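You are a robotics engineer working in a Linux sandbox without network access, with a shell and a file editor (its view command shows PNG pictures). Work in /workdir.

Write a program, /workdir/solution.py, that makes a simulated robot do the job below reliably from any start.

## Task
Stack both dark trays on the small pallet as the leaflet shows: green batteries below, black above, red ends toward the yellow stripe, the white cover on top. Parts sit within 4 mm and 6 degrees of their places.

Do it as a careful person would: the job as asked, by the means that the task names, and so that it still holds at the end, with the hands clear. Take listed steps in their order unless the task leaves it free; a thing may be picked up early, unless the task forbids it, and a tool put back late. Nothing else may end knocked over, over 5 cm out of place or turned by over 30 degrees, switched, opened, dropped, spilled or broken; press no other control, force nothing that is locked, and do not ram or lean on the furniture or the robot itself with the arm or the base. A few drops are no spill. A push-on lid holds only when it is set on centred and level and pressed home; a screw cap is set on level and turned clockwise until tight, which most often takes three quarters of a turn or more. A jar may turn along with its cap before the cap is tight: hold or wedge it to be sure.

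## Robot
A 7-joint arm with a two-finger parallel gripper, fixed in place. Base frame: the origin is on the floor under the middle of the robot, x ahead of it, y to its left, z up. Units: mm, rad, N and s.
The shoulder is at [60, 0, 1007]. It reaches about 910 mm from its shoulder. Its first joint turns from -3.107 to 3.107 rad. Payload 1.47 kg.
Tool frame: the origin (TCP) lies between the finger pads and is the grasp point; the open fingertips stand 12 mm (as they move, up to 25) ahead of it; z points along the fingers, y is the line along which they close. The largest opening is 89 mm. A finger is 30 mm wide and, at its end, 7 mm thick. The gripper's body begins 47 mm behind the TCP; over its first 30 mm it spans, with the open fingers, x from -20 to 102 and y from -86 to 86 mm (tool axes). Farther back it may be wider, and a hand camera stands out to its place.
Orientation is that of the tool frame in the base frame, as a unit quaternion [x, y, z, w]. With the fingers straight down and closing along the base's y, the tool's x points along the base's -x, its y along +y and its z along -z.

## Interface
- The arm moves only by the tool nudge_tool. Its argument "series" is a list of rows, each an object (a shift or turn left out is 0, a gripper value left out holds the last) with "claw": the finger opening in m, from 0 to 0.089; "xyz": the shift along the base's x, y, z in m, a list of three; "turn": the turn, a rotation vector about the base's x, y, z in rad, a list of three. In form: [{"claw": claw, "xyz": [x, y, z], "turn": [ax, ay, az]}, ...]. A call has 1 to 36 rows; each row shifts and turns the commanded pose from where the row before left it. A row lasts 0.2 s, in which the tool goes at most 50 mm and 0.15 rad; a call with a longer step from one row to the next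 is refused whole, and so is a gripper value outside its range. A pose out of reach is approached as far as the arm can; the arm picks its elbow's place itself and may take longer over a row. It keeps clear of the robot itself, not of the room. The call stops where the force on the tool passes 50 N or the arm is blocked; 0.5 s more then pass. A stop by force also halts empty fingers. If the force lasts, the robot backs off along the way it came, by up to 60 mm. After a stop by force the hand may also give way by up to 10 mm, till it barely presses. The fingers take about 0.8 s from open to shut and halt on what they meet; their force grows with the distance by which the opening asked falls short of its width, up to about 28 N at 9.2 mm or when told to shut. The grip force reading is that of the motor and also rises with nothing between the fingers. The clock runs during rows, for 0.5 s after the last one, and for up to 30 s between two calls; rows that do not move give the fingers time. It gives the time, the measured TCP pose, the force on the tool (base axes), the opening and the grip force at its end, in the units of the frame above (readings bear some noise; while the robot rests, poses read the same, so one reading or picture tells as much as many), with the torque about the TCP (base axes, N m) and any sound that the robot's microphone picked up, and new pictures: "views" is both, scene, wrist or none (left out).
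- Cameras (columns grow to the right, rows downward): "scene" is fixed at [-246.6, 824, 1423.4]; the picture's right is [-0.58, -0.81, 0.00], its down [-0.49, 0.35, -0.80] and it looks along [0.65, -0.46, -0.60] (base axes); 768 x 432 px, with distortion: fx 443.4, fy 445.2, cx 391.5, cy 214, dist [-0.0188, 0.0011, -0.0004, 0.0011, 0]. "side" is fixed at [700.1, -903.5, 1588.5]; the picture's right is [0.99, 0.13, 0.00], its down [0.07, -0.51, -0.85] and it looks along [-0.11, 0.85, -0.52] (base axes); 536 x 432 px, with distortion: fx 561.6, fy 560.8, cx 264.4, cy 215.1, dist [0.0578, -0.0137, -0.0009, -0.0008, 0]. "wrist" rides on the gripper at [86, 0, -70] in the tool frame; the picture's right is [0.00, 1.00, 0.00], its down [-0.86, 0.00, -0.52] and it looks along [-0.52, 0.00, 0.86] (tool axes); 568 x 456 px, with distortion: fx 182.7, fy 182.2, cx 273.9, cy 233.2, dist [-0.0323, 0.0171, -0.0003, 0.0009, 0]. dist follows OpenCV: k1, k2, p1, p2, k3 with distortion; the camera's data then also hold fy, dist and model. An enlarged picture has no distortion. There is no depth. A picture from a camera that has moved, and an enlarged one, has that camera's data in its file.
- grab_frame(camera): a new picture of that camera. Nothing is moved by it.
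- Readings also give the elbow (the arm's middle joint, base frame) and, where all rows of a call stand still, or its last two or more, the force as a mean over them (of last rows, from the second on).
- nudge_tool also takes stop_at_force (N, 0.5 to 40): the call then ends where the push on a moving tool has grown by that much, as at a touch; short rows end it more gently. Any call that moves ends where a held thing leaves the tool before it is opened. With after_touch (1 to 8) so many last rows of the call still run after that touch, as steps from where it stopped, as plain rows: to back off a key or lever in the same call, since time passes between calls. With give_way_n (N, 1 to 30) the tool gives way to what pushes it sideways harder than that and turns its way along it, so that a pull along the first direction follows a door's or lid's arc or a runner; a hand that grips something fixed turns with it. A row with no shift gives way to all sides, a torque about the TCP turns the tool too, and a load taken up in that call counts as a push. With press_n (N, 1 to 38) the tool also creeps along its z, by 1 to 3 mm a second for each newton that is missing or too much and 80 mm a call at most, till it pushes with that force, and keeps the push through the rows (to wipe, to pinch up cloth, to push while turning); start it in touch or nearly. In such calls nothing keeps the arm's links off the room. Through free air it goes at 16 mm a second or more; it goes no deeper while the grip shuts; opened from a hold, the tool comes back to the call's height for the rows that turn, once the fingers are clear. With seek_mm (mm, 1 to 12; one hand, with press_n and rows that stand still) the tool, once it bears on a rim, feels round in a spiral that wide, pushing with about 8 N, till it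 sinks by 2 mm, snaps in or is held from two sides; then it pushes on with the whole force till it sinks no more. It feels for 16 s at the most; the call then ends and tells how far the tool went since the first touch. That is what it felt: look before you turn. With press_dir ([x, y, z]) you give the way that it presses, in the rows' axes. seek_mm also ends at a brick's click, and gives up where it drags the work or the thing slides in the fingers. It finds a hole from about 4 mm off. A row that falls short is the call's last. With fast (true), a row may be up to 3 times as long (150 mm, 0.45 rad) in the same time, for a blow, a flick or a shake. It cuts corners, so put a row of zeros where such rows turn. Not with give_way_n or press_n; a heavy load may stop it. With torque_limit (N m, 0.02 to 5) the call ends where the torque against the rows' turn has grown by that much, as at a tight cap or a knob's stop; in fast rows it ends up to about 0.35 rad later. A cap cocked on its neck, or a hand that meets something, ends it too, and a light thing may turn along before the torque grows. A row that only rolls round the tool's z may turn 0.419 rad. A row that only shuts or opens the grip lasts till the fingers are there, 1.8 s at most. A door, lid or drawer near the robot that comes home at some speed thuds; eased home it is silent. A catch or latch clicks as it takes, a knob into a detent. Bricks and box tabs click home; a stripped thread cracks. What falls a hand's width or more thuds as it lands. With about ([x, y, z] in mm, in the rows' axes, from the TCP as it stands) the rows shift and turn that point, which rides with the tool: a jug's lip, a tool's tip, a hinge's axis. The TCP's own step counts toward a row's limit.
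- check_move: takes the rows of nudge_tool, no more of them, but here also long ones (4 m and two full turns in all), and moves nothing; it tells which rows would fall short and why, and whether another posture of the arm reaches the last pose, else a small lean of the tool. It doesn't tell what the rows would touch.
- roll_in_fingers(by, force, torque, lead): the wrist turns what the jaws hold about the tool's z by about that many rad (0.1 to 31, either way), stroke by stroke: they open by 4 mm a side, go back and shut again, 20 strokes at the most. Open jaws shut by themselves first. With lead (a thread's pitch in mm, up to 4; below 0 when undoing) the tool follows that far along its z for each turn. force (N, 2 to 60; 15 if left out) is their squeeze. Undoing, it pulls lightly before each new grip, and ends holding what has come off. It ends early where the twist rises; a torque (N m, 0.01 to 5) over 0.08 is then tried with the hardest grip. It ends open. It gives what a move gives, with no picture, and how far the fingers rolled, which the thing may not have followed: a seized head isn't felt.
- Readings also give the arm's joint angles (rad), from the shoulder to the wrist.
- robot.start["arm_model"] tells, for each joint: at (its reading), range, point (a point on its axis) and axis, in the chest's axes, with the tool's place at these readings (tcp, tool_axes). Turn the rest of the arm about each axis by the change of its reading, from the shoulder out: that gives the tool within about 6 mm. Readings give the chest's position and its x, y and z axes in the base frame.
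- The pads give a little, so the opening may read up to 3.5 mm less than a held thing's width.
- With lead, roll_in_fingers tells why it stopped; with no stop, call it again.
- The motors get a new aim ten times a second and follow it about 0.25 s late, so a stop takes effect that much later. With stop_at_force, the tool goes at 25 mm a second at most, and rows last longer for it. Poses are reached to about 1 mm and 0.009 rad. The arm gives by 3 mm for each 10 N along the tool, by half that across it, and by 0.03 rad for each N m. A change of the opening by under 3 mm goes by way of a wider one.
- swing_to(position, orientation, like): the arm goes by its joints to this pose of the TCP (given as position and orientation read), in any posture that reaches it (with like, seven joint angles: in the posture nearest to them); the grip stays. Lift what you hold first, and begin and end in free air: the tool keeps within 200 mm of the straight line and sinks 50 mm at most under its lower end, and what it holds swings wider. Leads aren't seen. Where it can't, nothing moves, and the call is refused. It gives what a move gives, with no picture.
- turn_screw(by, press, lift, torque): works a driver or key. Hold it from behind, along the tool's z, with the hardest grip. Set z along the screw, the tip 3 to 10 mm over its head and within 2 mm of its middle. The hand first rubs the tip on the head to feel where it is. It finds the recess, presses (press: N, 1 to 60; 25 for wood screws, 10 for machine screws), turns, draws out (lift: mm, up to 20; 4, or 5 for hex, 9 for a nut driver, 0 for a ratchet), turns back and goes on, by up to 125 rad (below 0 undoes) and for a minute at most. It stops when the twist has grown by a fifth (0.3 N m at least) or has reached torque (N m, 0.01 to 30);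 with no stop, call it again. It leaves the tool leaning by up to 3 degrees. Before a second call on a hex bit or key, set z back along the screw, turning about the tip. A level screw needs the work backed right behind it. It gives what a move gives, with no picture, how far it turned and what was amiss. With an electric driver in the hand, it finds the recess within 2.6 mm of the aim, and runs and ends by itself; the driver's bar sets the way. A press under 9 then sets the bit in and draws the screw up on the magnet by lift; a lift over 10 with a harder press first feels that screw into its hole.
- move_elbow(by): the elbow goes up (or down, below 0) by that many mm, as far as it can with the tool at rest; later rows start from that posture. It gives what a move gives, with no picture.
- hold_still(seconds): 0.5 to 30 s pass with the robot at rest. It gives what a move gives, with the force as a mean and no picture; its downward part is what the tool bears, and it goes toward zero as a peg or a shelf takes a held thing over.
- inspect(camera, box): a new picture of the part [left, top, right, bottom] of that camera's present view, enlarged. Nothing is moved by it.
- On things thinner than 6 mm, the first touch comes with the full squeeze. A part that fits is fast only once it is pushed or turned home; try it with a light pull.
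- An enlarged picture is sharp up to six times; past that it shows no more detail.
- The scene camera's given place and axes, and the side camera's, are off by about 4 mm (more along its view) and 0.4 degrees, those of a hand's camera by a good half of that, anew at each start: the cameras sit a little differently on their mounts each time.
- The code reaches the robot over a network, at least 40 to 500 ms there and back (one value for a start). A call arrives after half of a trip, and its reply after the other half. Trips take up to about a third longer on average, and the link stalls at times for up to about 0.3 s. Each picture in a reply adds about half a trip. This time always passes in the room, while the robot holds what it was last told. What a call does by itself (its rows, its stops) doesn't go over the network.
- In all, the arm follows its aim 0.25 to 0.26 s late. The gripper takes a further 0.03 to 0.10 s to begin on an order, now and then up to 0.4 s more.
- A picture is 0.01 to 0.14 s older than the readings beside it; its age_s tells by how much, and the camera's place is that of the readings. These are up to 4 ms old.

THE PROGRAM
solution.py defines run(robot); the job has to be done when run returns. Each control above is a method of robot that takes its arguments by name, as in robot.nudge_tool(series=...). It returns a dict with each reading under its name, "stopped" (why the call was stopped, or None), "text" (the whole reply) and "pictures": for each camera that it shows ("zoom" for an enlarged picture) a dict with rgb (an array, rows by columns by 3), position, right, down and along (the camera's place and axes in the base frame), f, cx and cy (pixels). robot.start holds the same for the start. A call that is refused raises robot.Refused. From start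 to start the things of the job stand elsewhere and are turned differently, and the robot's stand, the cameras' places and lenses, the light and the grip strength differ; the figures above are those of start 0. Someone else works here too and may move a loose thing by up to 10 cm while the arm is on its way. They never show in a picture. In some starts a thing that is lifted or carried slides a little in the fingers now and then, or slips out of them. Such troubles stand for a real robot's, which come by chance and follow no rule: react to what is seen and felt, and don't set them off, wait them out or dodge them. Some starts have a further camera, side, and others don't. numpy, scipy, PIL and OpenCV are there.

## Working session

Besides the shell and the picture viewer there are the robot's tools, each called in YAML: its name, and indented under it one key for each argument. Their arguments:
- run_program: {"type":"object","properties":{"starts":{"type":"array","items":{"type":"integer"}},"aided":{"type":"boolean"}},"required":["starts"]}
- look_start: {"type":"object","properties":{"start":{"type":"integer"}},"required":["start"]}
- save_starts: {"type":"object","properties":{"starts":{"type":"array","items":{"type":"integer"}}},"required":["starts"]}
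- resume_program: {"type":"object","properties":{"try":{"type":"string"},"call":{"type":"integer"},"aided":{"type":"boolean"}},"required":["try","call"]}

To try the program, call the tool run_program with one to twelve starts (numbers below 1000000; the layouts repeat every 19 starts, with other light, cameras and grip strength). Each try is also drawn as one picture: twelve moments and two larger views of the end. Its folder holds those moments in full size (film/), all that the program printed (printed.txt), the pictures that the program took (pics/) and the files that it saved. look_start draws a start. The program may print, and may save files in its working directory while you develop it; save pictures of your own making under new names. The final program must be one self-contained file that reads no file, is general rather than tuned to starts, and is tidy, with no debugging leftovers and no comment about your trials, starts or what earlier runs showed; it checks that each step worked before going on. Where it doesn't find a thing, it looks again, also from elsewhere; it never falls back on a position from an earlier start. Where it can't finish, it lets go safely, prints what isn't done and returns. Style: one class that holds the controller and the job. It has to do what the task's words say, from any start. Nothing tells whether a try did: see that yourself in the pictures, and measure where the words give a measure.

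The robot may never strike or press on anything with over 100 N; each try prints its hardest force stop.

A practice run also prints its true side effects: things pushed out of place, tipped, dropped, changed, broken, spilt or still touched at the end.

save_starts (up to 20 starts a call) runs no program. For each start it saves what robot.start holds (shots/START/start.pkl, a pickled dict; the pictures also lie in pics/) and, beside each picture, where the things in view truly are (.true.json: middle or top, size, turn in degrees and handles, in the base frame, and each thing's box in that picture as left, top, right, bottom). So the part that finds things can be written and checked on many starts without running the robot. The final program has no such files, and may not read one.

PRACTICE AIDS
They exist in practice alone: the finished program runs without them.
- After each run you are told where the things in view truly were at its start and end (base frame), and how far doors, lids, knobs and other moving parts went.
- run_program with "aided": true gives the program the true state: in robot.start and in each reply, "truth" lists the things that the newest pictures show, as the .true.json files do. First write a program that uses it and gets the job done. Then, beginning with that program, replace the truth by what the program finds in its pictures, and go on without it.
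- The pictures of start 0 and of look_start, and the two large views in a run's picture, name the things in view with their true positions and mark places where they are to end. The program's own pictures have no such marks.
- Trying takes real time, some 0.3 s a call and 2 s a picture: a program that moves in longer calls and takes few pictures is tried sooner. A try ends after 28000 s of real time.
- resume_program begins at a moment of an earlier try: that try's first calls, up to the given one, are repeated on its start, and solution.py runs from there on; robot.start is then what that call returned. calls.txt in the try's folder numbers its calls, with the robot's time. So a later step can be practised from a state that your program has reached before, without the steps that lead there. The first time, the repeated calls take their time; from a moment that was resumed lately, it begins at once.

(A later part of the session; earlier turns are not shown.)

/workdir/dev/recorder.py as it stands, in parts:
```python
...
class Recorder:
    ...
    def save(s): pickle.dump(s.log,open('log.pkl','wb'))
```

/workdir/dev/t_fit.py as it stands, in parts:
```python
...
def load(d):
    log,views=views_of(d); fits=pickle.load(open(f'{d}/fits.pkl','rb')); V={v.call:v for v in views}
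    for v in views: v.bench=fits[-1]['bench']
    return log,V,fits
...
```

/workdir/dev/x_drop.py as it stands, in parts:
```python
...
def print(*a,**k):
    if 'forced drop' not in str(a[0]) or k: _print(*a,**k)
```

run_program:
  starts: [133,134,136,137,138,139,140,141,142,143,144,145]
  aided: false

```text
start 133: the program ran to its end; ended at 744 s after 372 calls; force stops 0; side effects: none; picture: runs/020_start133/film.png
truly, at the start (base frame, mm): dark pocket tray middle [341.0, 678.0, 780.0], turned 97.0 degrees; slim green battery middle [301.0, 374.0, 769.0], turned 130.0 degrees; slim green battery middle [129.0, 621.0, 769.0], turned 27.0 degrees; slim green battery middle [233.0, 489.0, 769.0], turned 135.0 degrees; slim green battery middle [359.0, 441.0, 769.0], turned 136.0 degrees; dark pocket tray middle [856.0, 78.0, 780.0], turned -111.0 degrees; slim black battery middle [618.0, 110.0, 769.0], turned -102.0 degrees; slim black battery middle [716.0, 223.0, 769.0], turned -159.0 degrees; slim black battery middle [722.0, -25.0, 769.0], turned -37.0 degrees; slim black battery middle [578.0, 36.0, 769.0], turned 136.0 degrees; stack cover middle [468.0, 211.0, 759.0], turned -50.0 degrees
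truly, at the end (base frame, mm): dark pocket tray middle [584.0, 371.0, 820.0], turned 135.0 degrees; slim green battery middle [566.0, 390.0, 821.0], turned 45.0 degrees; slim green battery middle [637.0, 318.0, 821.0], turned 45.0 degrees; slim green battery middle [601.0, 354.0, 821.0], turned 45.0 degrees; slim green battery middle [530.0, 425.0, 821.0], turned 45.0 degrees; dark pocket tray middle [583.0, 371.0, 893.0], turned -45.0 degrees; slim black battery middle [530.0, 424.0, 894.0], turned 45.0 degrees; slim black battery middle [635.0, 317.0, 894.0], turned 45.0 degrees; slim black battery middle [602.0, 354.0, 894.0], turned 45.0 degrees; slim black battery middle [566.0, 389.0, 894.0], turned 45.0 degrees; stack cover middle [583.0, 371.0, 945.0], turned -45.0 degrees; small pallet middle [584.0, 371.0, 763.0], turned -45.0 degrees
Setback with the black batteries: it slipped out of the fingers
The stack is complete.

start 134: the program ran to its end; ended at 757 s after 343 calls; force stops 0; side effects: none; picture: runs/020_start134/film.png
truly, at the start (base frame, mm): dark pocket tray middle [313.0, 514.0, 780.0], turned -39.0 degrees; slim green battery middle [323.0, 289.0, 769.0], turned 41.0 degrees; slim green battery middle [254.0, 359.0, 769.0], turned -129.0 degrees; slim green battery middle [209.0, 276.0, 769.0], turned -51.0 degrees; slim green battery middle [111.0, 426.0, 769.0], turned 34.0 degrees; dark pocket tray middle [843.0, 147.0, 780.0], turned 39.0 degrees; slim black battery middle [512.0, 2.0, 769.0], turned 57.0 degrees; slim black battery middle [667.0, 21.0, 769.0], turned 156.0 degrees; slim black battery middle [579.0, -60.0, 769.0], turned 69.0 degrees; slim black battery middle [699.0, -151.0, 769.0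], turned -101.0 degrees; stack cover middle [393.0, 130.0, 759.0], turned -32.0 degrees
truly, at the end (base frame, mm): dark pocket tray middle [549.0, 265.0, 820.0], turned -45.0 degrees; slim green battery middle [497.0, 319.0, 821.0], turned 44.0 degrees; slim green battery middle [602.0, 213.0, 821.0], turned 45.0 degrees; slim green battery middle [531.0, 284.0, 821.0], turned 44.0 degrees; slim green battery middle [567.0, 247.0, 821.0], turned 45.0 degrees; dark pocket tray middle [548.0, 266.0, 893.0], turned 135.0 degrees; slim black battery middle [496.0, 319.0, 894.0], turned 45.0 degrees; slim black battery middle [602.0, 213.0, 894.0], turned 45.0 degrees; slim black battery middle [531.0, 284.0, 894.0], turned 45.0 degrees; slim black battery middle [566.0, 248.0, 894.0], turned 45.0 degrees; stack cover middle [548.0, 265.0, 945.0], turned -45.0 degrees; small pallet middle [548.0, 265.0, 763.0], turned -45.0 degrees; leaflet middle [675.0, 523.0, 873.0], turned -40.0 degrees
Setback with the lower tray: something is in the way
The stack is complete.

start 136: the program ran to its end; ended at 608 s after 334 calls; force stops 0; side effects: none; picture: runs/020_start136/film.png
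truly, at the start (base frame, mm): dark pocket tray middle [315.0, 735.0, 780.0], turned -166.0 degrees; slim green battery middle [198.0, 478.0, 769.0], turned -134.0 degrees; slim green battery middle [64.0, 640.0, 769.0], turned -83.0 degrees; slim green battery middle [104.0, 550.0, 769.0], turned 32.0 degrees; slim green battery middle [146.0, 505.0, 769.0], turned 40.0 degrees; dark pocket tray middle [795.0, 223.0, 780.0], turned 32.0 degrees; slim black battery middle [564.0, 278.0, 769.0], turned 142.0 degrees; slim black battery middle [532.0, 187.0, 769.0], turned -127.0 degrees; slim black battery middle [686.0, 46.0, 769.0], turned 125.0 degrees; slim black battery middle [560.0, 53.0, 769.0], turned -28.0 degrees; stack cover middle [331.0, 348.0, 759.0], turned -47.0 degrees; small pallet middle [477.0, 477.0, 763.0], turned -45.0 degrees
truly, at the end (base frame, mm): dark pocket tray middle [477.0, 478.0, 820.0], turned 135.0 degrees; slim green battery middle [495.0, 460.0, 821.0], turned 45.0 degrees; slim green battery middle [530.0, 424.0, 821.0], turned 45.0 degrees; slim green battery middle [460.0, 496.0, 821.0], turned 45.0 degrees; slim green battery middle [424.0, 530.0, 821.0], turned 45.0 degrees; dark pocket tray middle [478.0, 479.0, 893.0], turned 135.0 degrees; slim black battery middle [425.0, 531.0, 894.0], turned 45.0 degrees; slim black battery middle [531.0, 426.0, 894.0], turned 45.0 degrees; slim black battery middle [495.0, 462.0, 894.0], turned 45.0 degrees; slim black battery middle [460.0, 496.0, 894.0], turned 45.0 degrees; stack cover middle [478.0, 478.0, 945.0], turned -45.0 degrees; small pallet middle [477.0, 477.0, 763.0], turned -45.0 degrees; leaflet middle [768.0, 624.0, 873.0], turned -43.0 degrees
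The stack is complete.

start 137: the program ran to its end; ended at 704 s after 344 calls; force stops 0; side effects: none; picture: runs/020_start137/film.png
truly, at the start (base frame, mm): dark pocket tray middle [292.0, 617.0, 780.0], turned -150.0 degrees; slim green battery middle [413.0, 557.0, 769.0], turned -142.0 degrees; slim green battery middle [369.0, 351.0, 769.0], turned -156.0 degrees; slim green battery middle [279.0, 421.0, 769.0], turned 54.0 degrees; slim green battery middle [321.0, 287.0, 769.0], turned 138.0 degrees; dark pocket tray middle [861.0, 170.0, 780.0], turned -2.0 degrees; slim black battery middle [585.0, 42.0, 769.0], turned 30.0 degrees; slim black battery middle [675.0, 54.0, 769.0], turned 42.0 degrees; slim black battery middle [781.0, 11.0, 769.0], turned 130.0 degrees; slim black battery middle [789.0, -137.0, 769.0], turned -105.0 degrees; stack cover middle [482.0, 187.0, 759.0], turned -50.0 degrees; small pallet middle [619.0, 336.0, 763.0], turned -45.0 degrees
truly, at the end (base frame, mm): dark pocket tray middle [619.0, 336.0, 820.0], turned 135.0 degrees; slim green battery middle [673.0, 284.0, 821.0], turned 45.0 degrees; slim green battery middle [636.0, 319.0, 821.0], turned 45.0 degrees; slim green battery middle [566.0, 389.0, 821.0], turned 46.0 degrees; slim green battery middle [601.0, 354.0, 821.0], turned 45.0 degrees; dark pocket tray middle [619.0, 337.0, 893.0], turned -45.0 degrees; slim black battery middle [601.0, 354.0, 894.0], turned 45.0 degrees; slim black battery middle [567.0, 389.0, 894.0], turned 45.0 degrees; slim black battery middle [637.0, 319.0, 894.0], turned 45.0 degrees; slim black battery middle [672.0, 284.0, 894.0], turned 45.0 degrees; stack cover middle [619.0, 336.0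, 945.0], turned -45.0 degrees; small pallet middle [619.0, 336.0, 763.0], turned -45.0 degrees
The stack is complete.

start 138: the program ran to its end; ended at 971 s after 368 calls; force stops 0; side effects: none; picture: runs/020_start138/film.png
truly, at the start (base frame, mm): dark pocket tray middle [300.0, 616.0, 780.0], turned -139.0 degrees; slim green battery middle [87.0, 631.0, 769.0], turned 59.0 degrees; slim green battery middle [170.0, 401.0, 769.0], turned -43.0 degrees; slim green battery middle [101.0, 532.0, 769.0], turned 39.0 degrees; slim green battery middle [-9.0, 572.0, 769.0], turned -20.0 degrees; dark pocket tray middle [699.0, 105.0, 780.0], turned -115.0 degrees; slim black battery middle [404.0, 147.0, 769.0], turned 48.0 degrees; slim black battery middle [461.0, 69.0, 769.0], turned -7.0 degrees; slim black battery middle [573.0, -7.0, 769.0], turned -57.0 degrees; slim black battery middle [621.0, 282.0, 769.0], turned -108.0 degrees; stack cover middle [297.0, 247.0, 759.0], turned 129.0 degrees
truly, at the end (base frame, mm): dark pocket tray middle [441.0, 371.0, 893.0], turned 135.0 degrees; slim green battery middle [459.0, 354.0, 821.0], turned 45.0 degrees; slim green battery middle [387.0, 425.0, 821.0], turned 45.0 degrees; slim green battery middle [423.0, 390.0, 821.0], turned 45.0 degrees; slim green battery middle [494.0, 320.0, 821.0], turned 45.0 degrees; dark pocket tray middle [441.0, 371.0, 820.0], turned -45.0 degrees; slim black battery middle [389.0, 424.0, 894.0], turned 45.0 degrees; slim black battery middle [423.0, 389.0, 894.0], turned 45.0 degrees; slim black battery middle [494.0, 318.0, 894.0], turned 45.0 degrees; slim black battery middle [460.0, 354.0, 894.0], turned 45.0 degrees; stack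 cover middle [441.0, 371.0, 945.0], turned -45.0 degrees; small pallet middle [442.0, 371.0, 763.0], turned -45.0 degrees
Setback with the lower tray: it is no longer where it was seen
Setback with the upper tray: it slipped out of the fingers
The stack is complete.

start 139: the program ran to its end; ended at 617 s after 327 calls; force stops 0; side effects: none; picture: runs/020_start139/film.png
truly, at the start (base frame, mm): dark pocket tray middle [569.0, 242.0, 780.0], turned 92.0 degrees; slim green battery middle [416.0, 17.0, 769.0], turned 6.0 degrees; slim green battery middle [391.0, 117.0, 769.0], turned 1.0 degrees; slim green battery middle [381.0, 172.0, 769.0], turned -173.0 degrees; slim green battery middle [350.0, 235.0, 769.0], turned -161.0 degrees; dark pocket tray middle [566.0, -420.0, 780.0], turned 91.0 degrees; slim black battery middle [428.0, -345.0, 769.0], turned -168.0 degrees; slim black battery middle [342.0, -598.0, 769.0], turned -32.0 degrees; slim black battery middle [682.0, -374.0, 769.0], turned 60.0 degrees; slim black battery middle [514.0, -634.0, 769.0], turned -60.0 degrees; stack cover middle [401.0, -182.0, 759.0], turned -87.0 degrees; small pallet middle [575.0, -150.0, 763.0], turned -90.0 degrees
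truly, at the end (base frame, mm): dark pocket tray middle [575.0, -150.0, 893.0], turned 90.0 degrees; slim green battery middle [575.0, -75.0, 821.0], turned 0.0 degrees; slim green battery middle [575.0, -124.0, 821.0], turned 0.0 degrees; slim green battery middle [575.0, -174.0, 821.0], turned 0.0 degrees; slim green battery middle [575.0, -224.0, 821.0], turned 0.0 degrees; dark pocket tray middle [575.0, -149.0, 820.0], turned 90.0 degrees; slim black battery middle [574.0, -75.0, 894.0], turned 0.0 degrees; slim black battery middle [575.0, -174.0, 894.0], turned 0.0 degrees; slim black battery middle [575.0, -124.0, 894.0], turned 1.0 degrees; slim black battery middle [574.0, -225.0, 894.0], turned 1.0 degrees; stack cover middle [573.0, -150.0, 945.0], turned -90.0 degrees; small pallet middle [575.0, -150.0, 763.0], turned -90.0 degrees; leaflet middle [819.0, -85.0, 873.0], turned -88.0 degrees
The stack is complete.

start 140: the program ran to its end; ended at 727 s after 371 calls; force stops 0; side effects: none; picture: runs/020_start140/film.png
truly, at the start (base frame, mm): dark pocket tray middle [423.0, 646.0, 780.0], turned 61.0 degrees; slim green battery middle [341.0, 399.0, 769.0], turned -139.0 degrees; slim green battery middle [180.0, 467.0, 769.0], turned 138.0 degrees; slim green battery middle [244.0, 504.0, 769.0], turned -70.0 degrees; slim green battery middle [164.0, 686.0, 769.0], turned -127.0 degrees; dark pocket tray middle [908.0, 149.0, 780.0], turned -26.0 degrees; slim black battery middle [671.0, 188.0, 769.0], turned -143.0 degrees; slim black battery middle [611.0, 19.0, 769.0], turned -34.0 degrees; slim black battery middle [725.0, 51.0, 769.0], turned -76.0 degrees; slim black battery middle [769.0, -78.0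, 769.0], turned 43.0 degrees; stack cover middle [413.0, 251.0, 759.0], turned -44.0 degrees; small pallet middle [583.0, 371.0, 763.0], turned -45.0 degrees
truly, at the end (base frame, mm): dark pocket tray middle [584.0, 371.0, 820.0], turned -45.0 degrees; slim green battery middle [603.0, 354.0, 821.0], turned 44.0 degrees; slim green battery middle [532.0, 425.0, 821.0], turned 44.0 degrees; slim green battery middle [566.0, 390.0, 821.0], turned 45.0 degrees; slim green battery middle [637.0, 317.0, 821.0], turned 45.0 degrees; dark pocket tray middle [584.0, 371.0, 893.0], turned -45.0 degrees; slim black battery middle [638.0, 318.0, 894.0], turned 45.0 degrees; slim black battery middle [531.0, 425.0, 894.0], turned 45.0 degrees; slim black battery middle [567.0, 389.0, 894.0], turned 45.0 degrees; slim black battery middle [602.0, 353.0, 894.0], turned 45.0 degrees; stack cover middle [584.0, 370.0, 945.0], turned -45.0 degrees; small pallet middle [583.0, 371.0, 763.0], turned -45.0 degrees
Setback with the upper tray: it slipped out of the fingers
The stack is complete.

start 141: the program ran to its end; ended at 656 s after 348 calls; force stops 0; side effects: none; picture: runs/020_start141/film.png
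truly, at the start (base frame, mm): dark pocket tray middle [365.0, 559.0, 780.0], turned 142.0 degrees; slim green battery middle [241.0, 297.0, 769.0], turned -129.0 degrees; slim green battery middle [291.0, 470.0, 769.0], turned -35.0 degrees; slim green battery middle [199.0, 367.0, 769.0], turned -145.0 degrees; slim green battery middle [167.0, 554.0, 769.0], turned -90.0 degrees; dark pocket tray middle [804.0, 149.0, 780.0], turned 89.0 degrees; slim black battery middle [725.0, -133.0, 769.0], turned -138.0 degrees; slim black battery middle [572.0, 50.0, 769.0], turned 21.0 degrees; slim black battery middle [605.0, -33.0, 769.0], turned -165.0 degrees; slim black battery middle [706.0, -58.0, 769.0], turned 42.0 degrees; stack cover middle [439.0, 196.0, 759.0], turned -45.0 degrees
truly, at the end (base frame, mm): dark pocket tray middle [548.0, 336.0, 820.0], turned 135.0 degrees; slim green battery middle [565.0, 318.0, 821.0], turned 45.0 degrees; slim green battery middle [495.0, 389.0, 821.0], turned 45.0 degrees; slim green battery middle [529.0, 353.0, 821.0], turned 45.0 degrees; slim green battery middle [602.0, 282.0, 821.0], turned 45.0 degrees; dark pocket tray middle [548.0, 336.0, 893.0], turned 135.0 degrees; slim black battery middle [567.0, 319.0, 894.0], turned 46.0 degrees; slim black battery middle [496.0, 389.0, 894.0], turned 45.0 degrees; slim black battery middle [603.0, 283.0, 894.0], turned 45.0 degrees; slim black battery middle [530.0, 354.0, 894.0], turned 46.0 degrees; stack cover middle [548.0, 334.0, 945.0], turned -45.0 degrees; small pallet middle [548.0, 336.0, 763.0], turned -45.0 degrees
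The stack is complete.

start 142: the program ran to its end; ended at 615 s after 325 calls; force stops 0; side effects: none; picture: runs/020_start142/film.png
truly, at the start (base frame, mm): dark pocket tray middle [335.0, 649.0, 780.0], turned -45.0 degrees; slim green battery middle [341.0, 368.0, 769.0], turned 50.0 degrees; slim green battery middle [324.0, 472.0, 769.0], turned 77.0 degrees; slim green battery middle [199.0, 420.0, 769.0], turned 46.0 degrees; slim green battery middle [216.0, 526.0, 769.0], turned 137.0 degrees; dark pocket tray middle [825.0, 140.0, 780.0], turned -6.0 degrees; slim black battery middle [529.0, 72.0, 769.0], turned 53.0 degrees; slim black battery middle [771.0, -90.0, 769.0], turned 47.0 degrees; slim black battery middle [612.0, 25.0, 769.0], turned -10.0 degrees; slim black battery middle [640.0, -64.0, 769.0], turned 49.0 degrees; stack cover middle [409.0, 201.0, 759.0], turned -52.0 degrees; small pallet middle [548.0, 336.0, 763.0], turned -45.0 degrees
truly, at the end (base frame, mm): dark pocket tray middle [548.0, 337.0, 820.0], turned -45.0 degrees; slim green battery middle [495.0, 390.0, 821.0], turned 44.0 degrees; slim green battery middle [530.0, 355.0, 821.0], turned 44.0 degrees; slim green battery middle [565.0, 319.0, 821.0], turned 45.0 degrees; slim green battery middle [600.0, 283.0, 821.0], turned 44.0 degrees; dark pocket tray middle [548.0, 336.0, 893.0], turned -45.0 degrees; slim black battery middle [496.0, 389.0, 894.0], turned 44.0 degrees; slim black battery middle [600.0, 283.0, 894.0], turned 45.0 degrees; slim black battery middle [530.0, 354.0, 894.0], turned 45.0 degrees; slim black battery middle [566.0, 318.0, 894.0], turned 45.0 degrees; stack cover middle [548.0, 335.0, 945.0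], turned -45.0 degrees; small pallet middle [548.0, 336.0, 763.0], turned -45.0 degrees; leaflet middle [722.0, 550.0, 873.0], turned -45.0 degrees
The stack is complete.

start 143: the program ran to its end; ended at 595 s after 333 calls; force stops 0; side effects: none; picture: runs/020_start143/film.png
truly, at the start (base frame, mm): dark pocket tray middle [388.0, 682.0, 780.0], turned 22.0 degrees; slim green battery middle [333.0, 429.0, 769.0], turned -43.0 degrees; slim green battery middle [146.0, 473.0, 769.0], turned 129.0 degrees; slim green battery middle [225.0, 413.0, 769.0], turned 18.0 degrees; slim green battery middle [262.0, 292.0, 769.0], turned 52.0 degrees; dark pocket tray middle [846.0, 140.0, 780.0], turned -129.0 degrees; slim black battery middle [572.0, -21.0, 769.0], turned -16.0 degrees; slim black battery middle [607.0, 106.0, 769.0], turned 30.0 degrees; slim black battery middle [757.0, -30.0, 769.0], turned -45.0 degrees; slim black battery middle [676.0, -91.0, 769.0], turned -113.0 degrees; stack cover middle [416.0, 216.0, 759.0], turned -45.0 degrees; small pallet middle [548.0, 336.0, 763.0], turned -45.0 degrees
truly, at the end (base frame, mm): dark pocket tray middle [548.0, 336.0, 820.0], turned -45.0 degrees; slim green battery middle [565.0, 319.0, 821.0], turned 45.0 degrees; slim green battery middle [601.0, 283.0, 821.0], turned 45.0 degrees; slim green battery middle [531.0, 354.0, 821.0], turned 45.0 degrees; slim green battery middle [495.0, 389.0, 821.0], turned 44.0 degrees; dark pocket tray middle [548.0, 336.0, 893.0], turned -45.0 degrees; slim black battery middle [531.0, 354.0, 894.0], turned 44.0 degrees; slim black battery middle [496.0, 390.0, 894.0], turned 45.0 degrees; slim black battery middle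 [566.0, 318.0, 894.0], turned 45.0 degrees; slim black battery middle [601.0, 283.0, 894.0], turned 45.0 degrees; stack cover middle [548.0, 335.0, 945.0], turned -45.0 degrees; small pallet middle [548.0, 336.0, 763.0], turned -45.0 degrees
The stack is complete.

start 144: the program ran to its end; ended at 692 s after 334 calls; force stops 0; side effects: none; picture: runs/020_start144/film.png
truly, at the start (base frame, mm): dark pocket tray middle [385.0, 613.0, 780.0], turned 63.0 degrees; slim green battery middle [116.0, 635.0, 769.0], turned 19.0 degrees; slim green battery middle [262.0, 390.0, 769.0], turned 4.0 degrees; slim green battery middle [148.0, 495.0, 769.0], turned 143.0 degrees; slim green battery middle [44.0, 486.0, 769.0], turned -80.0 degrees; dark pocket tray middle [813.0, 124.0, 780.0], turned -128.0 degrees; slim black battery middle [532.0, 64.0, 769.0], turned 51.0 degrees; slim black battery middle [658.0, 205.0, 769.0], turned -53.0 degrees; slim black battery middle [633.0, 31.0, 769.0], turned -144.0 degrees; slim black battery middle [666.0, -83.0, 769.0], turned 59.0 degrees; stack cover middle [426.0, 195.0, 759.0], turned -59.0 degrees; small pallet middle [513.0, 371.0, 763.0], turned -45.0 degrees
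truly, at the end (base frame, mm): dark pocket tray middle [513.0, 372.0, 820.0], turned 135.0 degrees; slim green battery middle [531.0, 354.0, 821.0], turned 45.0 degrees; slim green battery middle [461.0, 425.0, 821.0], turned 45.0 degrees; slim green battery middle [495.0, 390.0, 821.0], turned 45.0 degrees; slim green battery middle [567.0, 319.0, 821.0], turned 45.0 degrees; dark pocket tray middle [514.0, 372.0, 893.0], turned -45.0 degrees; slim black battery middle [496.0, 391.0, 894.0], turned 45.0 degrees; slim black battery middle [462.0, 426.0, 894.0], turned 44.0 degrees; slim black battery middle [567.0, 320.0, 894.0], turned 45.0 degrees; slim black battery middle [532.0, 356.0, 894.0], turned 45.0 degrees; stack cover middle [515.0, 371.0, 945.0], turned -45.0 degrees; small pallet middle [513.0, 371.0, 763.0], turned -45.0 degrees
The stack is complete.

start 145: the program ran to its end; ended at 685 s after 336 calls; force stops 0; side effects: none; picture: runs/020_start145/film.png
truly, at the start (base frame, mm): dark pocket tray middle [294.0, 588.0, 780.0], turned 29.0 degrees; slim green battery middle [205.0, 352.0, 769.0], turned 64.0 degrees; slim green battery middle [71.0, 443.0, 769.0], turned -71.0 degrees; slim green battery middle [181.0, 719.0, 769.0], turned -173.0 degrees; slim green battery middle [42.0, 622.0, 769.0], turned 178.0 degrees; dark pocket tray middle [788.0, 119.0, 780.0], turned -44.0 degrees; slim black battery middle [421.0, 114.0, 769.0], turned 66.0 degrees; slim black battery middle [633.0, 89.0, 769.0], turned -57.0 degrees; slim black battery middle [499.0, 52.0, 769.0], turned -136.0 degrees; slim black battery middle [435.0, -7.0, 769.0], turned -53.0 degrees; stack cover middle [304.0, 230.0, 759.0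], turned -48.0 degrees; small pallet middle [442.0, 371.0, 763.0], turned -45.0 degrees
truly, at the end (base frame, mm): dark pocket tray middle [441.0, 371.0, 820.0], turned -45.0 degrees; slim green battery middle [388.0, 424.0, 821.0], turned 45.0 degrees; slim green battery middle [458.0, 354.0, 821.0], turned 45.0 degrees; slim green battery middle [494.0, 319.0, 821.0], turned 46.0 degrees; slim green battery middle [423.0, 390.0, 821.0], turned 45.0 degrees; dark pocket tray middle [440.0, 372.0, 893.0], turned -45.0 degrees; slim black battery middle [387.0, 424.0, 894.0], turned 45.0 degrees; slim black battery middle [423.0, 391.0, 894.0], turned 45.0 degrees; slim black battery middle [458.0, 354.0, 894.0], turned 45.0 degrees; slim black battery middle [493.0, 319.0, 894.0], turned 45.0 degrees; stack cover middle [441.0, 371.0, 945.0], turned 135.0 degrees; small pallet middle [442.0, 371.0, 763.0], turned -45.0 degrees
The stack is complete.
```

```bash
cd /workdir && cat > dev/t_final.py <<'E'
import numpy as np
# pallet(x,y,yaw); lower tray, upper tray, cover (x,y,yaw); greens; blacks   (copied from the truth lines of run 020)
R={
133:((584,371,-45),[(584,371,135),(583,371,-45),(583,371,-45)],[(566,390,45),(637,318,45),(601,354,45),(530,425,45),(530,424,45),(635,317,45),(602,354,45),(566,389,45)]),
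134:((548,265,-45),[(549,265,-45),(548,266,135),(548,265,-45)],[(497,319,44),(602,213,45),(531,284,44),(567,247,45),(496,319,45),(602,213,45),(531,284,45),(566,248,45)]),
136:((477,477,-45),[(477,478,135),(478,479,135),(478,478,-45)],[(495,460,45),(530,424,45),(460,496,45),(424,530,45),(425,531,45),(531,426,45),(495,462,45),(460,496,45)]),
137:((619,336,-45),[(619,336,135),(619,337,-45),(619,336,-45)],[(673,284,45),(636,319,45),(566,389,46),(601,354,45),(601,354,45),(567,389,45),(637,319,45),(672,284,45)]),
138:((442,371,-45),[(441,371,135),(441,371,-45),(441,371,-45)],[(459,354,45),(387,425,45),(423,390,45),(494,320,45),(389,424,45),(423,389,45),(494,318,45),(460,354,45)]),
139:((575,-150,-90),[(575,-150,90),(575,-149,90),(573,-150,-90)],[(575,-75,0),(575,-124,0),(575,-174,0),(575,-224,0),(574,-75,0),(575,-174,0),(575,-124,1),(574,-225,1)]),
140:((583,371,-45),[(584,371,-45),(584,371,-45),(584,370,-45)],[(603,354,44),(532,425,44),(566,390,45),(637,317,45),(638,318,45),(531,425,45),(567,389,45),(602,353,45)]),
141:((548,336,-45),[(548,336,135),(548,336,135),(548,334,-45)],[(565,318,45),(495,389,45),(529,353,45),(602,282,45),(567,319,46),(496,389,45),(603,283,45),(530,354,46)]),
142:((548,336,-45),[(548,337,-45),(548,336,-45),(548,335,-45)],[(495,390,44),(530,355,44),(565,319,45),(600,283,44),(496,389,44),(600,283,45),(530,354,45),(566,318,45)]),
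143:((548,336,-45),[(548,336,-45),(548,336,-45),(548,335,-45)],[(565,319,45),(601,283,45),(531,354,45),(495,389,44),(531,354,44),(496,390,45),(566,318,45),(601,283,45)]),
144:((513,371,-45),[(513,372,135),(514,372,-45),(515,371,-45)],[(531,354,45),(461,425,45),(495,390,45),(567,319,45),(496,391,45),(462,426,44),(567,320,45),(532,356,45)]),
145:((442,371,-45),[(441,371,-45),(440,372,-45),(441,371,135)],[(388,424,45),(458,354,45),(494,319,46),(423,390,45),(387,424,45),(423,391,45),(458,354,45),(493,319,45)]),
}
for s,(p,big,bat) in R.items():
    a=np.radians(p[2]); ex=np.array([np.cos(a),np.sin(a)]); c=np.array(p[:2],float)
    e=[np.linalg.norm(np.array(b[:2])-c) for b in big]; y=[abs((b[2]-p[2]+90)%180-90) for b in big]
    used=[]
    for b in bat:
        d=[np.linalg.norm(np.array(b[:2])-c-k*ex) for k in (-75,-25,25,75)]
        e.append(min(d)); used.append(int(np.argmin(d))); y.append(abs((b[2]-p[2]-90+180)%360-180))
    print(s,'max mm %.1f'%max(e),'max deg',max(y),sorted(used[:4]),sorted(used[4:]))
E
python3 dev/t_final.py; sed -n 1,60p runs/020_start134/calls.txt | tr '\n' ';'
```

```text
133 max mm 2.3 max deg 0 [0, 1, 2, 3] [0, 1, 2, 3]
134 max mm 2.3 max deg 1 [0, 1, 2, 3] [0, 1, 2, 3]
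136 max mm 2.7 max deg 0 [0, 1, 2, 3] [0, 1, 2, 3]
137 max mm 1.4 max deg 1 [0, 1, 2, 3] [0, 1, 2, 3]
138 max mm 2.3 max deg 0 [0, 1, 2, 3] [0, 1, 2, 3]
139 max mm 2.0 max deg 1 [0, 1, 2, 3] [0, 1, 2, 3]
140 max mm 2.4 max deg 1 [0, 1, 2, 3] [0, 1, 2, 3]
141 max mm 2.0 max deg 1 [0, 1, 2, 3] [0, 1, 2, 3]
142 max mm 1.4 max deg 1 [0, 1, 2, 3] [0, 1, 2, 3]
143 max mm 1.4 max deg 1 [0, 1, 2, 3] [0, 1, 2, 3]
144 max mm 3.0 max deg 1 [0, 1, 2, 3] [0, 1, 2, 3]
145 max mm 2.7 max deg 1 [0, 1, 2, 3] [0, 1, 2, 3]
1 3.4 s swing_to;2 5.2 s nudge_tool;3 5.5 s inspect;4 10.8 s nudge_tool;5 11.1 s inspect;6 16.1 s nudge_tool;7 16.4 s inspect;8 18.9 s nudge_tool;9 19.2 s inspect;10 21.8 s nudge_tool;11 22.1 s inspect;12 27.1 s nudge_tool;13 27.4 s inspect;14 34.1 s nudge_tool;15 34.4 s grab_frame;16 41.8 s nudge_tool;17 42.1 s grab_frame;18 44.9 s nudge_tool;19 45.2 s grab_frame;20 48.0 s nudge_tool;21 48.3 s grab_frame;22 51.0 s nudge_tool;23 51.3 s grab_frame;24 61.2 s nudge_tool;25 61.5 s grab_frame;26 65.5 s nudge_tool;27 65.7 s grab_frame;28 68.3 s nudge_tool;29 69.3 s nudge_tool;30 74.2 s nudge_tool;31 75.9 s nudge_tool;32 76.9 s nudge_tool;33 79.1 s nudge_tool;34 81.3 s nudge_tool;35 83.3 s nudge_tool;36 84.5 s swing_to;37 85.5 s nudge_tool;38 88.8 s nudge_tool;39 89.0 s grab_frame;40 96.0 s nudge_tool;41 96.3 s inspect;42 101.3 s nudge_tool;43 101.6 s inspect;44 104.1 s nudge_tool;45 104.4 s inspect;46 106.9 s nudge_tool;47 107.2 s inspect;48 112.2 s nudge_tool;49 112.5 s inspect;50 146.0 s nudge_tool;51 146.4 s grab_frame;52 149.4 s nudge_tool;53 150.4 s nudge_tool;54 155.7 s nudge_tool;55 156.0 s inspect;56 157.9 s nudge_tool;57 161.3 s nudge_tool;58 163.0 s nudge_tool;59 164.6 s nudge_tool;60 170.1 s nudge_tool;
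```

View /workdir/runs/020_start134/film.png

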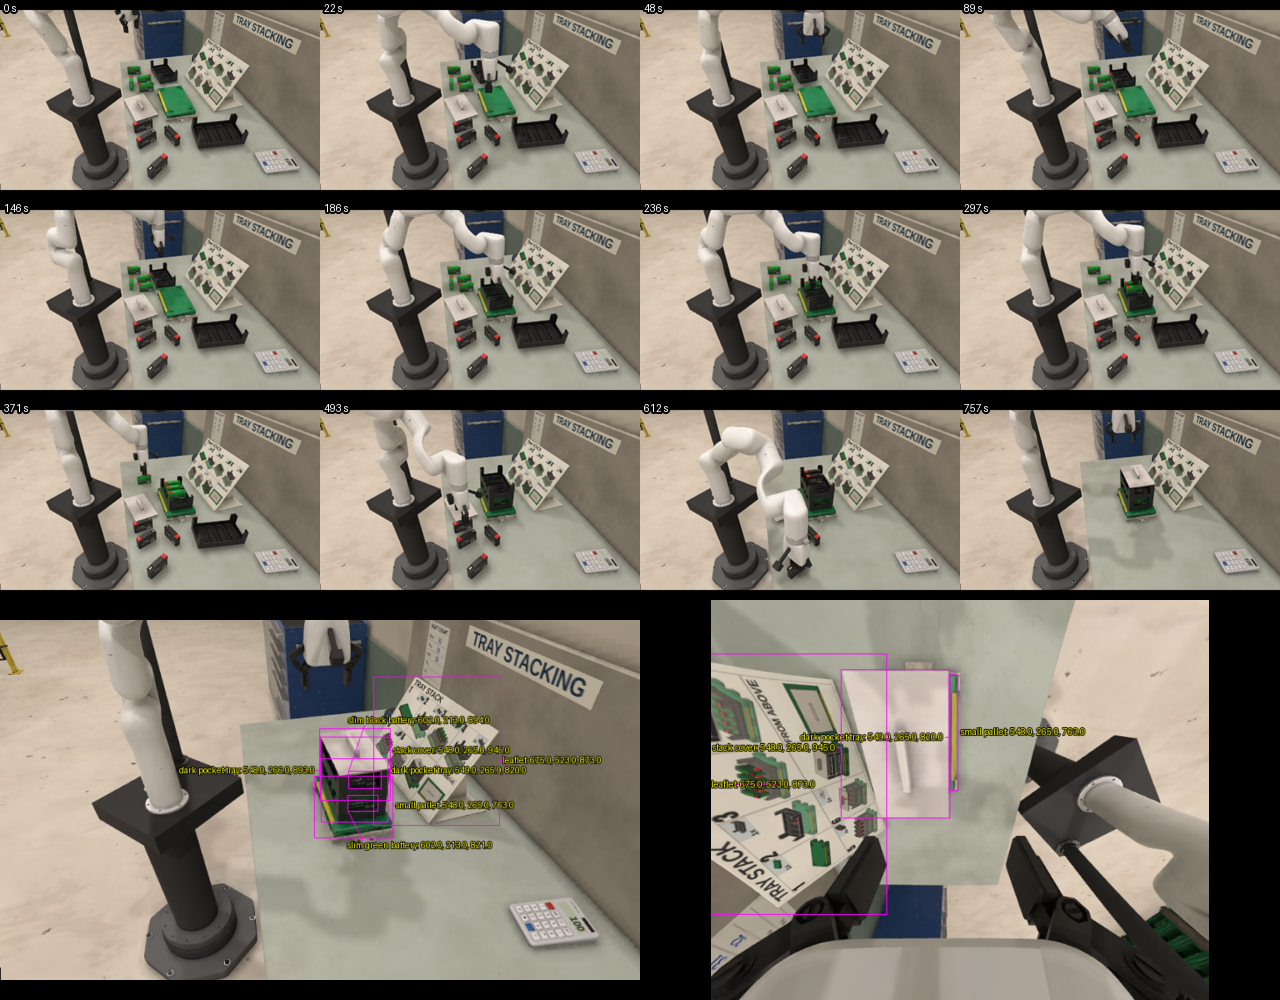

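```bash
cd /workdir && ls runs/020_start134/pics | head -50 | tr '\n' ' '; python3 - <<'E'
from PIL import Image
import glob
fs=sorted(glob.glob('runs/020_start134/pics/*.png'))
print(len(fs))
for i,f in enumerate(fs[:24]): print(i,f)
E
```

```text
000_scene.json 000_scene.png 000_side.json 000_side.png 000_wrist.json 000_wrist.png 004_zoom.json 004_zoom.png 007_zoom.json 007_zoom.png 010_zoom.json 010_zoom.png 012_zoom.json 012_zoom.png 015_zoom.json 015_zoom.png 018_zoom.json 018_zoom.png 021_wrist.json 021_wrist.png 024_wrist.json 024_wrist.png 026_wrist.json 026_wrist.png 029_wrist.json 029_wrist.png 031_wrist.json 031_wrist.png 034_wrist.json 034_wrist.png 036_wrist.json 036_wrist.png 052_wrist.json 052_wrist.png 055_zoom.json 055_zoom.png 058_zoom.json 058_zoom.png 060_zoom.json 060_zoom.png 063_zoom.json 063_zoom.png 065_zoom.json 065_zoom.png 068_wrist.json 068_wrist.png 073_zoom.json 073_zoom.png 081_zoom.json 081_zoom.png 78
0 runs/020_start134/pics/000_scene.png
1 runs/020_start134/pics/000_side.png
2 runs/020_start134/pics/000_wrist.png
3 runs/020_start134/pics/004_zoom.png
4 runs/020_start134/pics/007_zoom.png
5 runs/020_start134/pics/010_zoom.png
6 runs/020_start134/pics/012_zoom.png
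7 runs/020_start134/pics/015_zoom.png
8 runs/020_start134/pics/018_zoom.png
9 runs/020_start134/pics/021_wrist.png
10 runs/020_start134/pics/024_wrist.png
11 runs/020_start134/pics/026_wrist.png
12 runs/020_start134/pics/029_wrist.png
13 runs/020_start134/pics/031_wrist.png
14 runs/020_start134/pics/034_wrist.png
15 runs/020_start134/pics/036_wrist.png
16 runs/020_start134/pics/052_wrist.png
17 runs/020_start134/pics/055_zoom.png
18 runs/020_start134/pics/058_zoom.png
19 runs/020_start134/pics/060_zoom.png
20 runs/020_start134/pics/063_zoom.png
21 runs/020_start134/pics/065_zoom.png
22 runs/020_start134/pics/068_wrist.png
23 runs/020_start134/pics/073_zoom.png
```

```bash
cd /workdir && python3 - <<'E'
from PIL import Image
fs=['034_wrist','036_wrist','068_wrist','073_zoom']
im=Image.new('RGB',(1136,912))
for i,f in enumerate(fs):
    a=Image.open(f'runs/020_start134/pics/{f}.png').convert('RGB'); a.thumbnail((568,456))
    im.paste(a,((i%2)*568,(i//2)*456))
im.save('v/s134.png')
E
for f in 034_wrist 036_wrist 068_wrist; do python3 -c "
import json;d=json.load(open('runs/020_start134/pics/$f.json'));print({k:d[k] for k in d if k in('position','along')})"; done
```

```text
{'position': [519.4, 292.2, 1188.3], 'along': [0.0616, 0.0326, -0.9976]}
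{'position': [356.3, 566.3, 1019.7], 'along': [-0.3222, -0.4044, -0.8559]}
{'position': [386.2, 497.6, 1022.4], 'along': [-0.3474, -0.3839, -0.8556]}
```

View /workdir/v/s134.png

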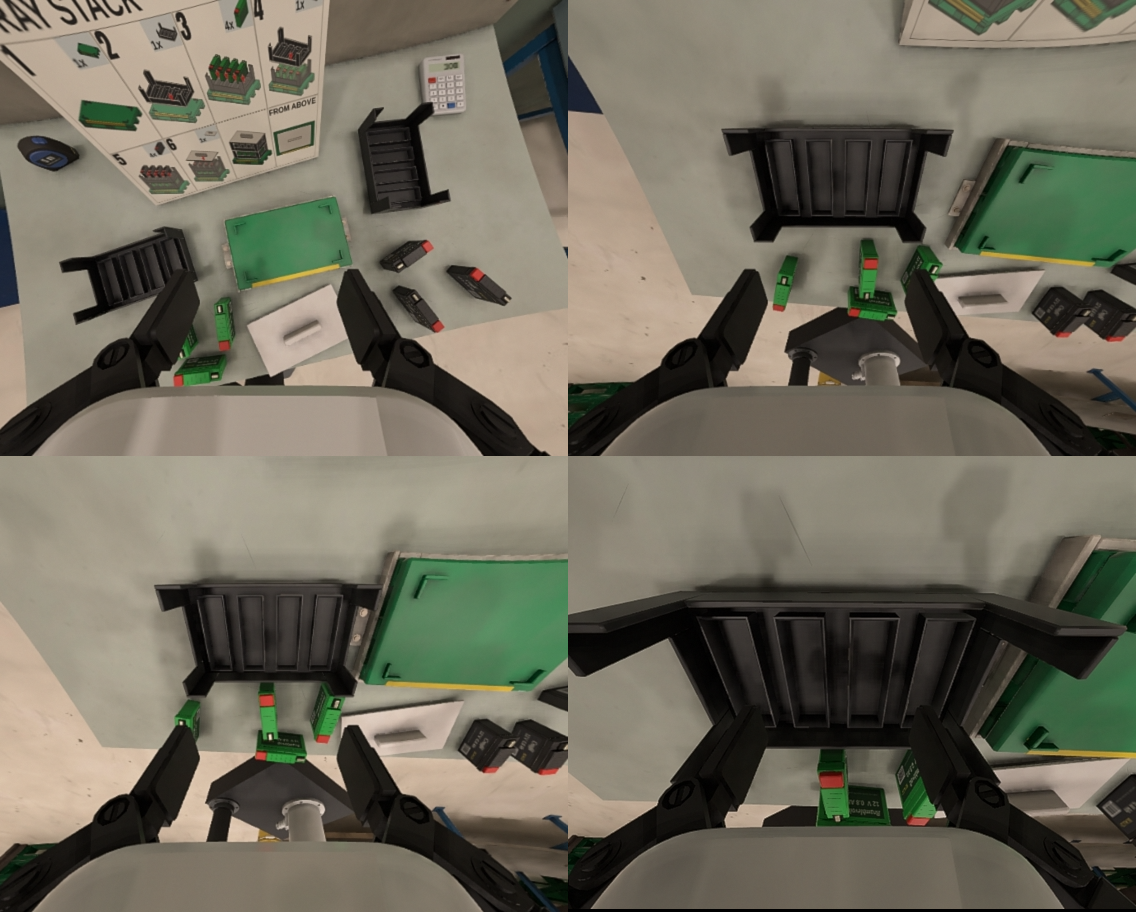

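```bash
cd /workdir && cmp solution.py runs/020_start145/solution.py && echo "identical to the tried file"; tail -4 solution.py; grep -c "^class " solution.py; for r in runs/020_*; do echo "$r: $(tr '\n' '|' < $r/printed.txt)"; done
```

```text
identical to the tried file


def run(robot):
    TrayStacker(robot).work()
1
runs/020_start133: Setback with the black batteries: it slipped out of the fingers|The stack is complete.|
runs/020_start134: Setback with the lower tray: something is in the way|The stack is complete.|
runs/020_start136: The stack is complete.|
runs/020_start137: The stack is complete.|
runs/020_start138: Setback with the lower tray: it is no longer where it was seen|Setback with the upper tray: it slipped out of the fingers|The stack is complete.|
runs/020_start139: The stack is complete.|
runs/020_start140: Setback with the upper tray: it slipped out of the fingers|The stack is complete.|
runs/020_start141: The stack is complete.|
runs/020_start142: The stack is complete.|
runs/020_start143: The stack is complete.|
runs/020_start144: The stack is complete.|
runs/020_start145: The stack is complete.|
```

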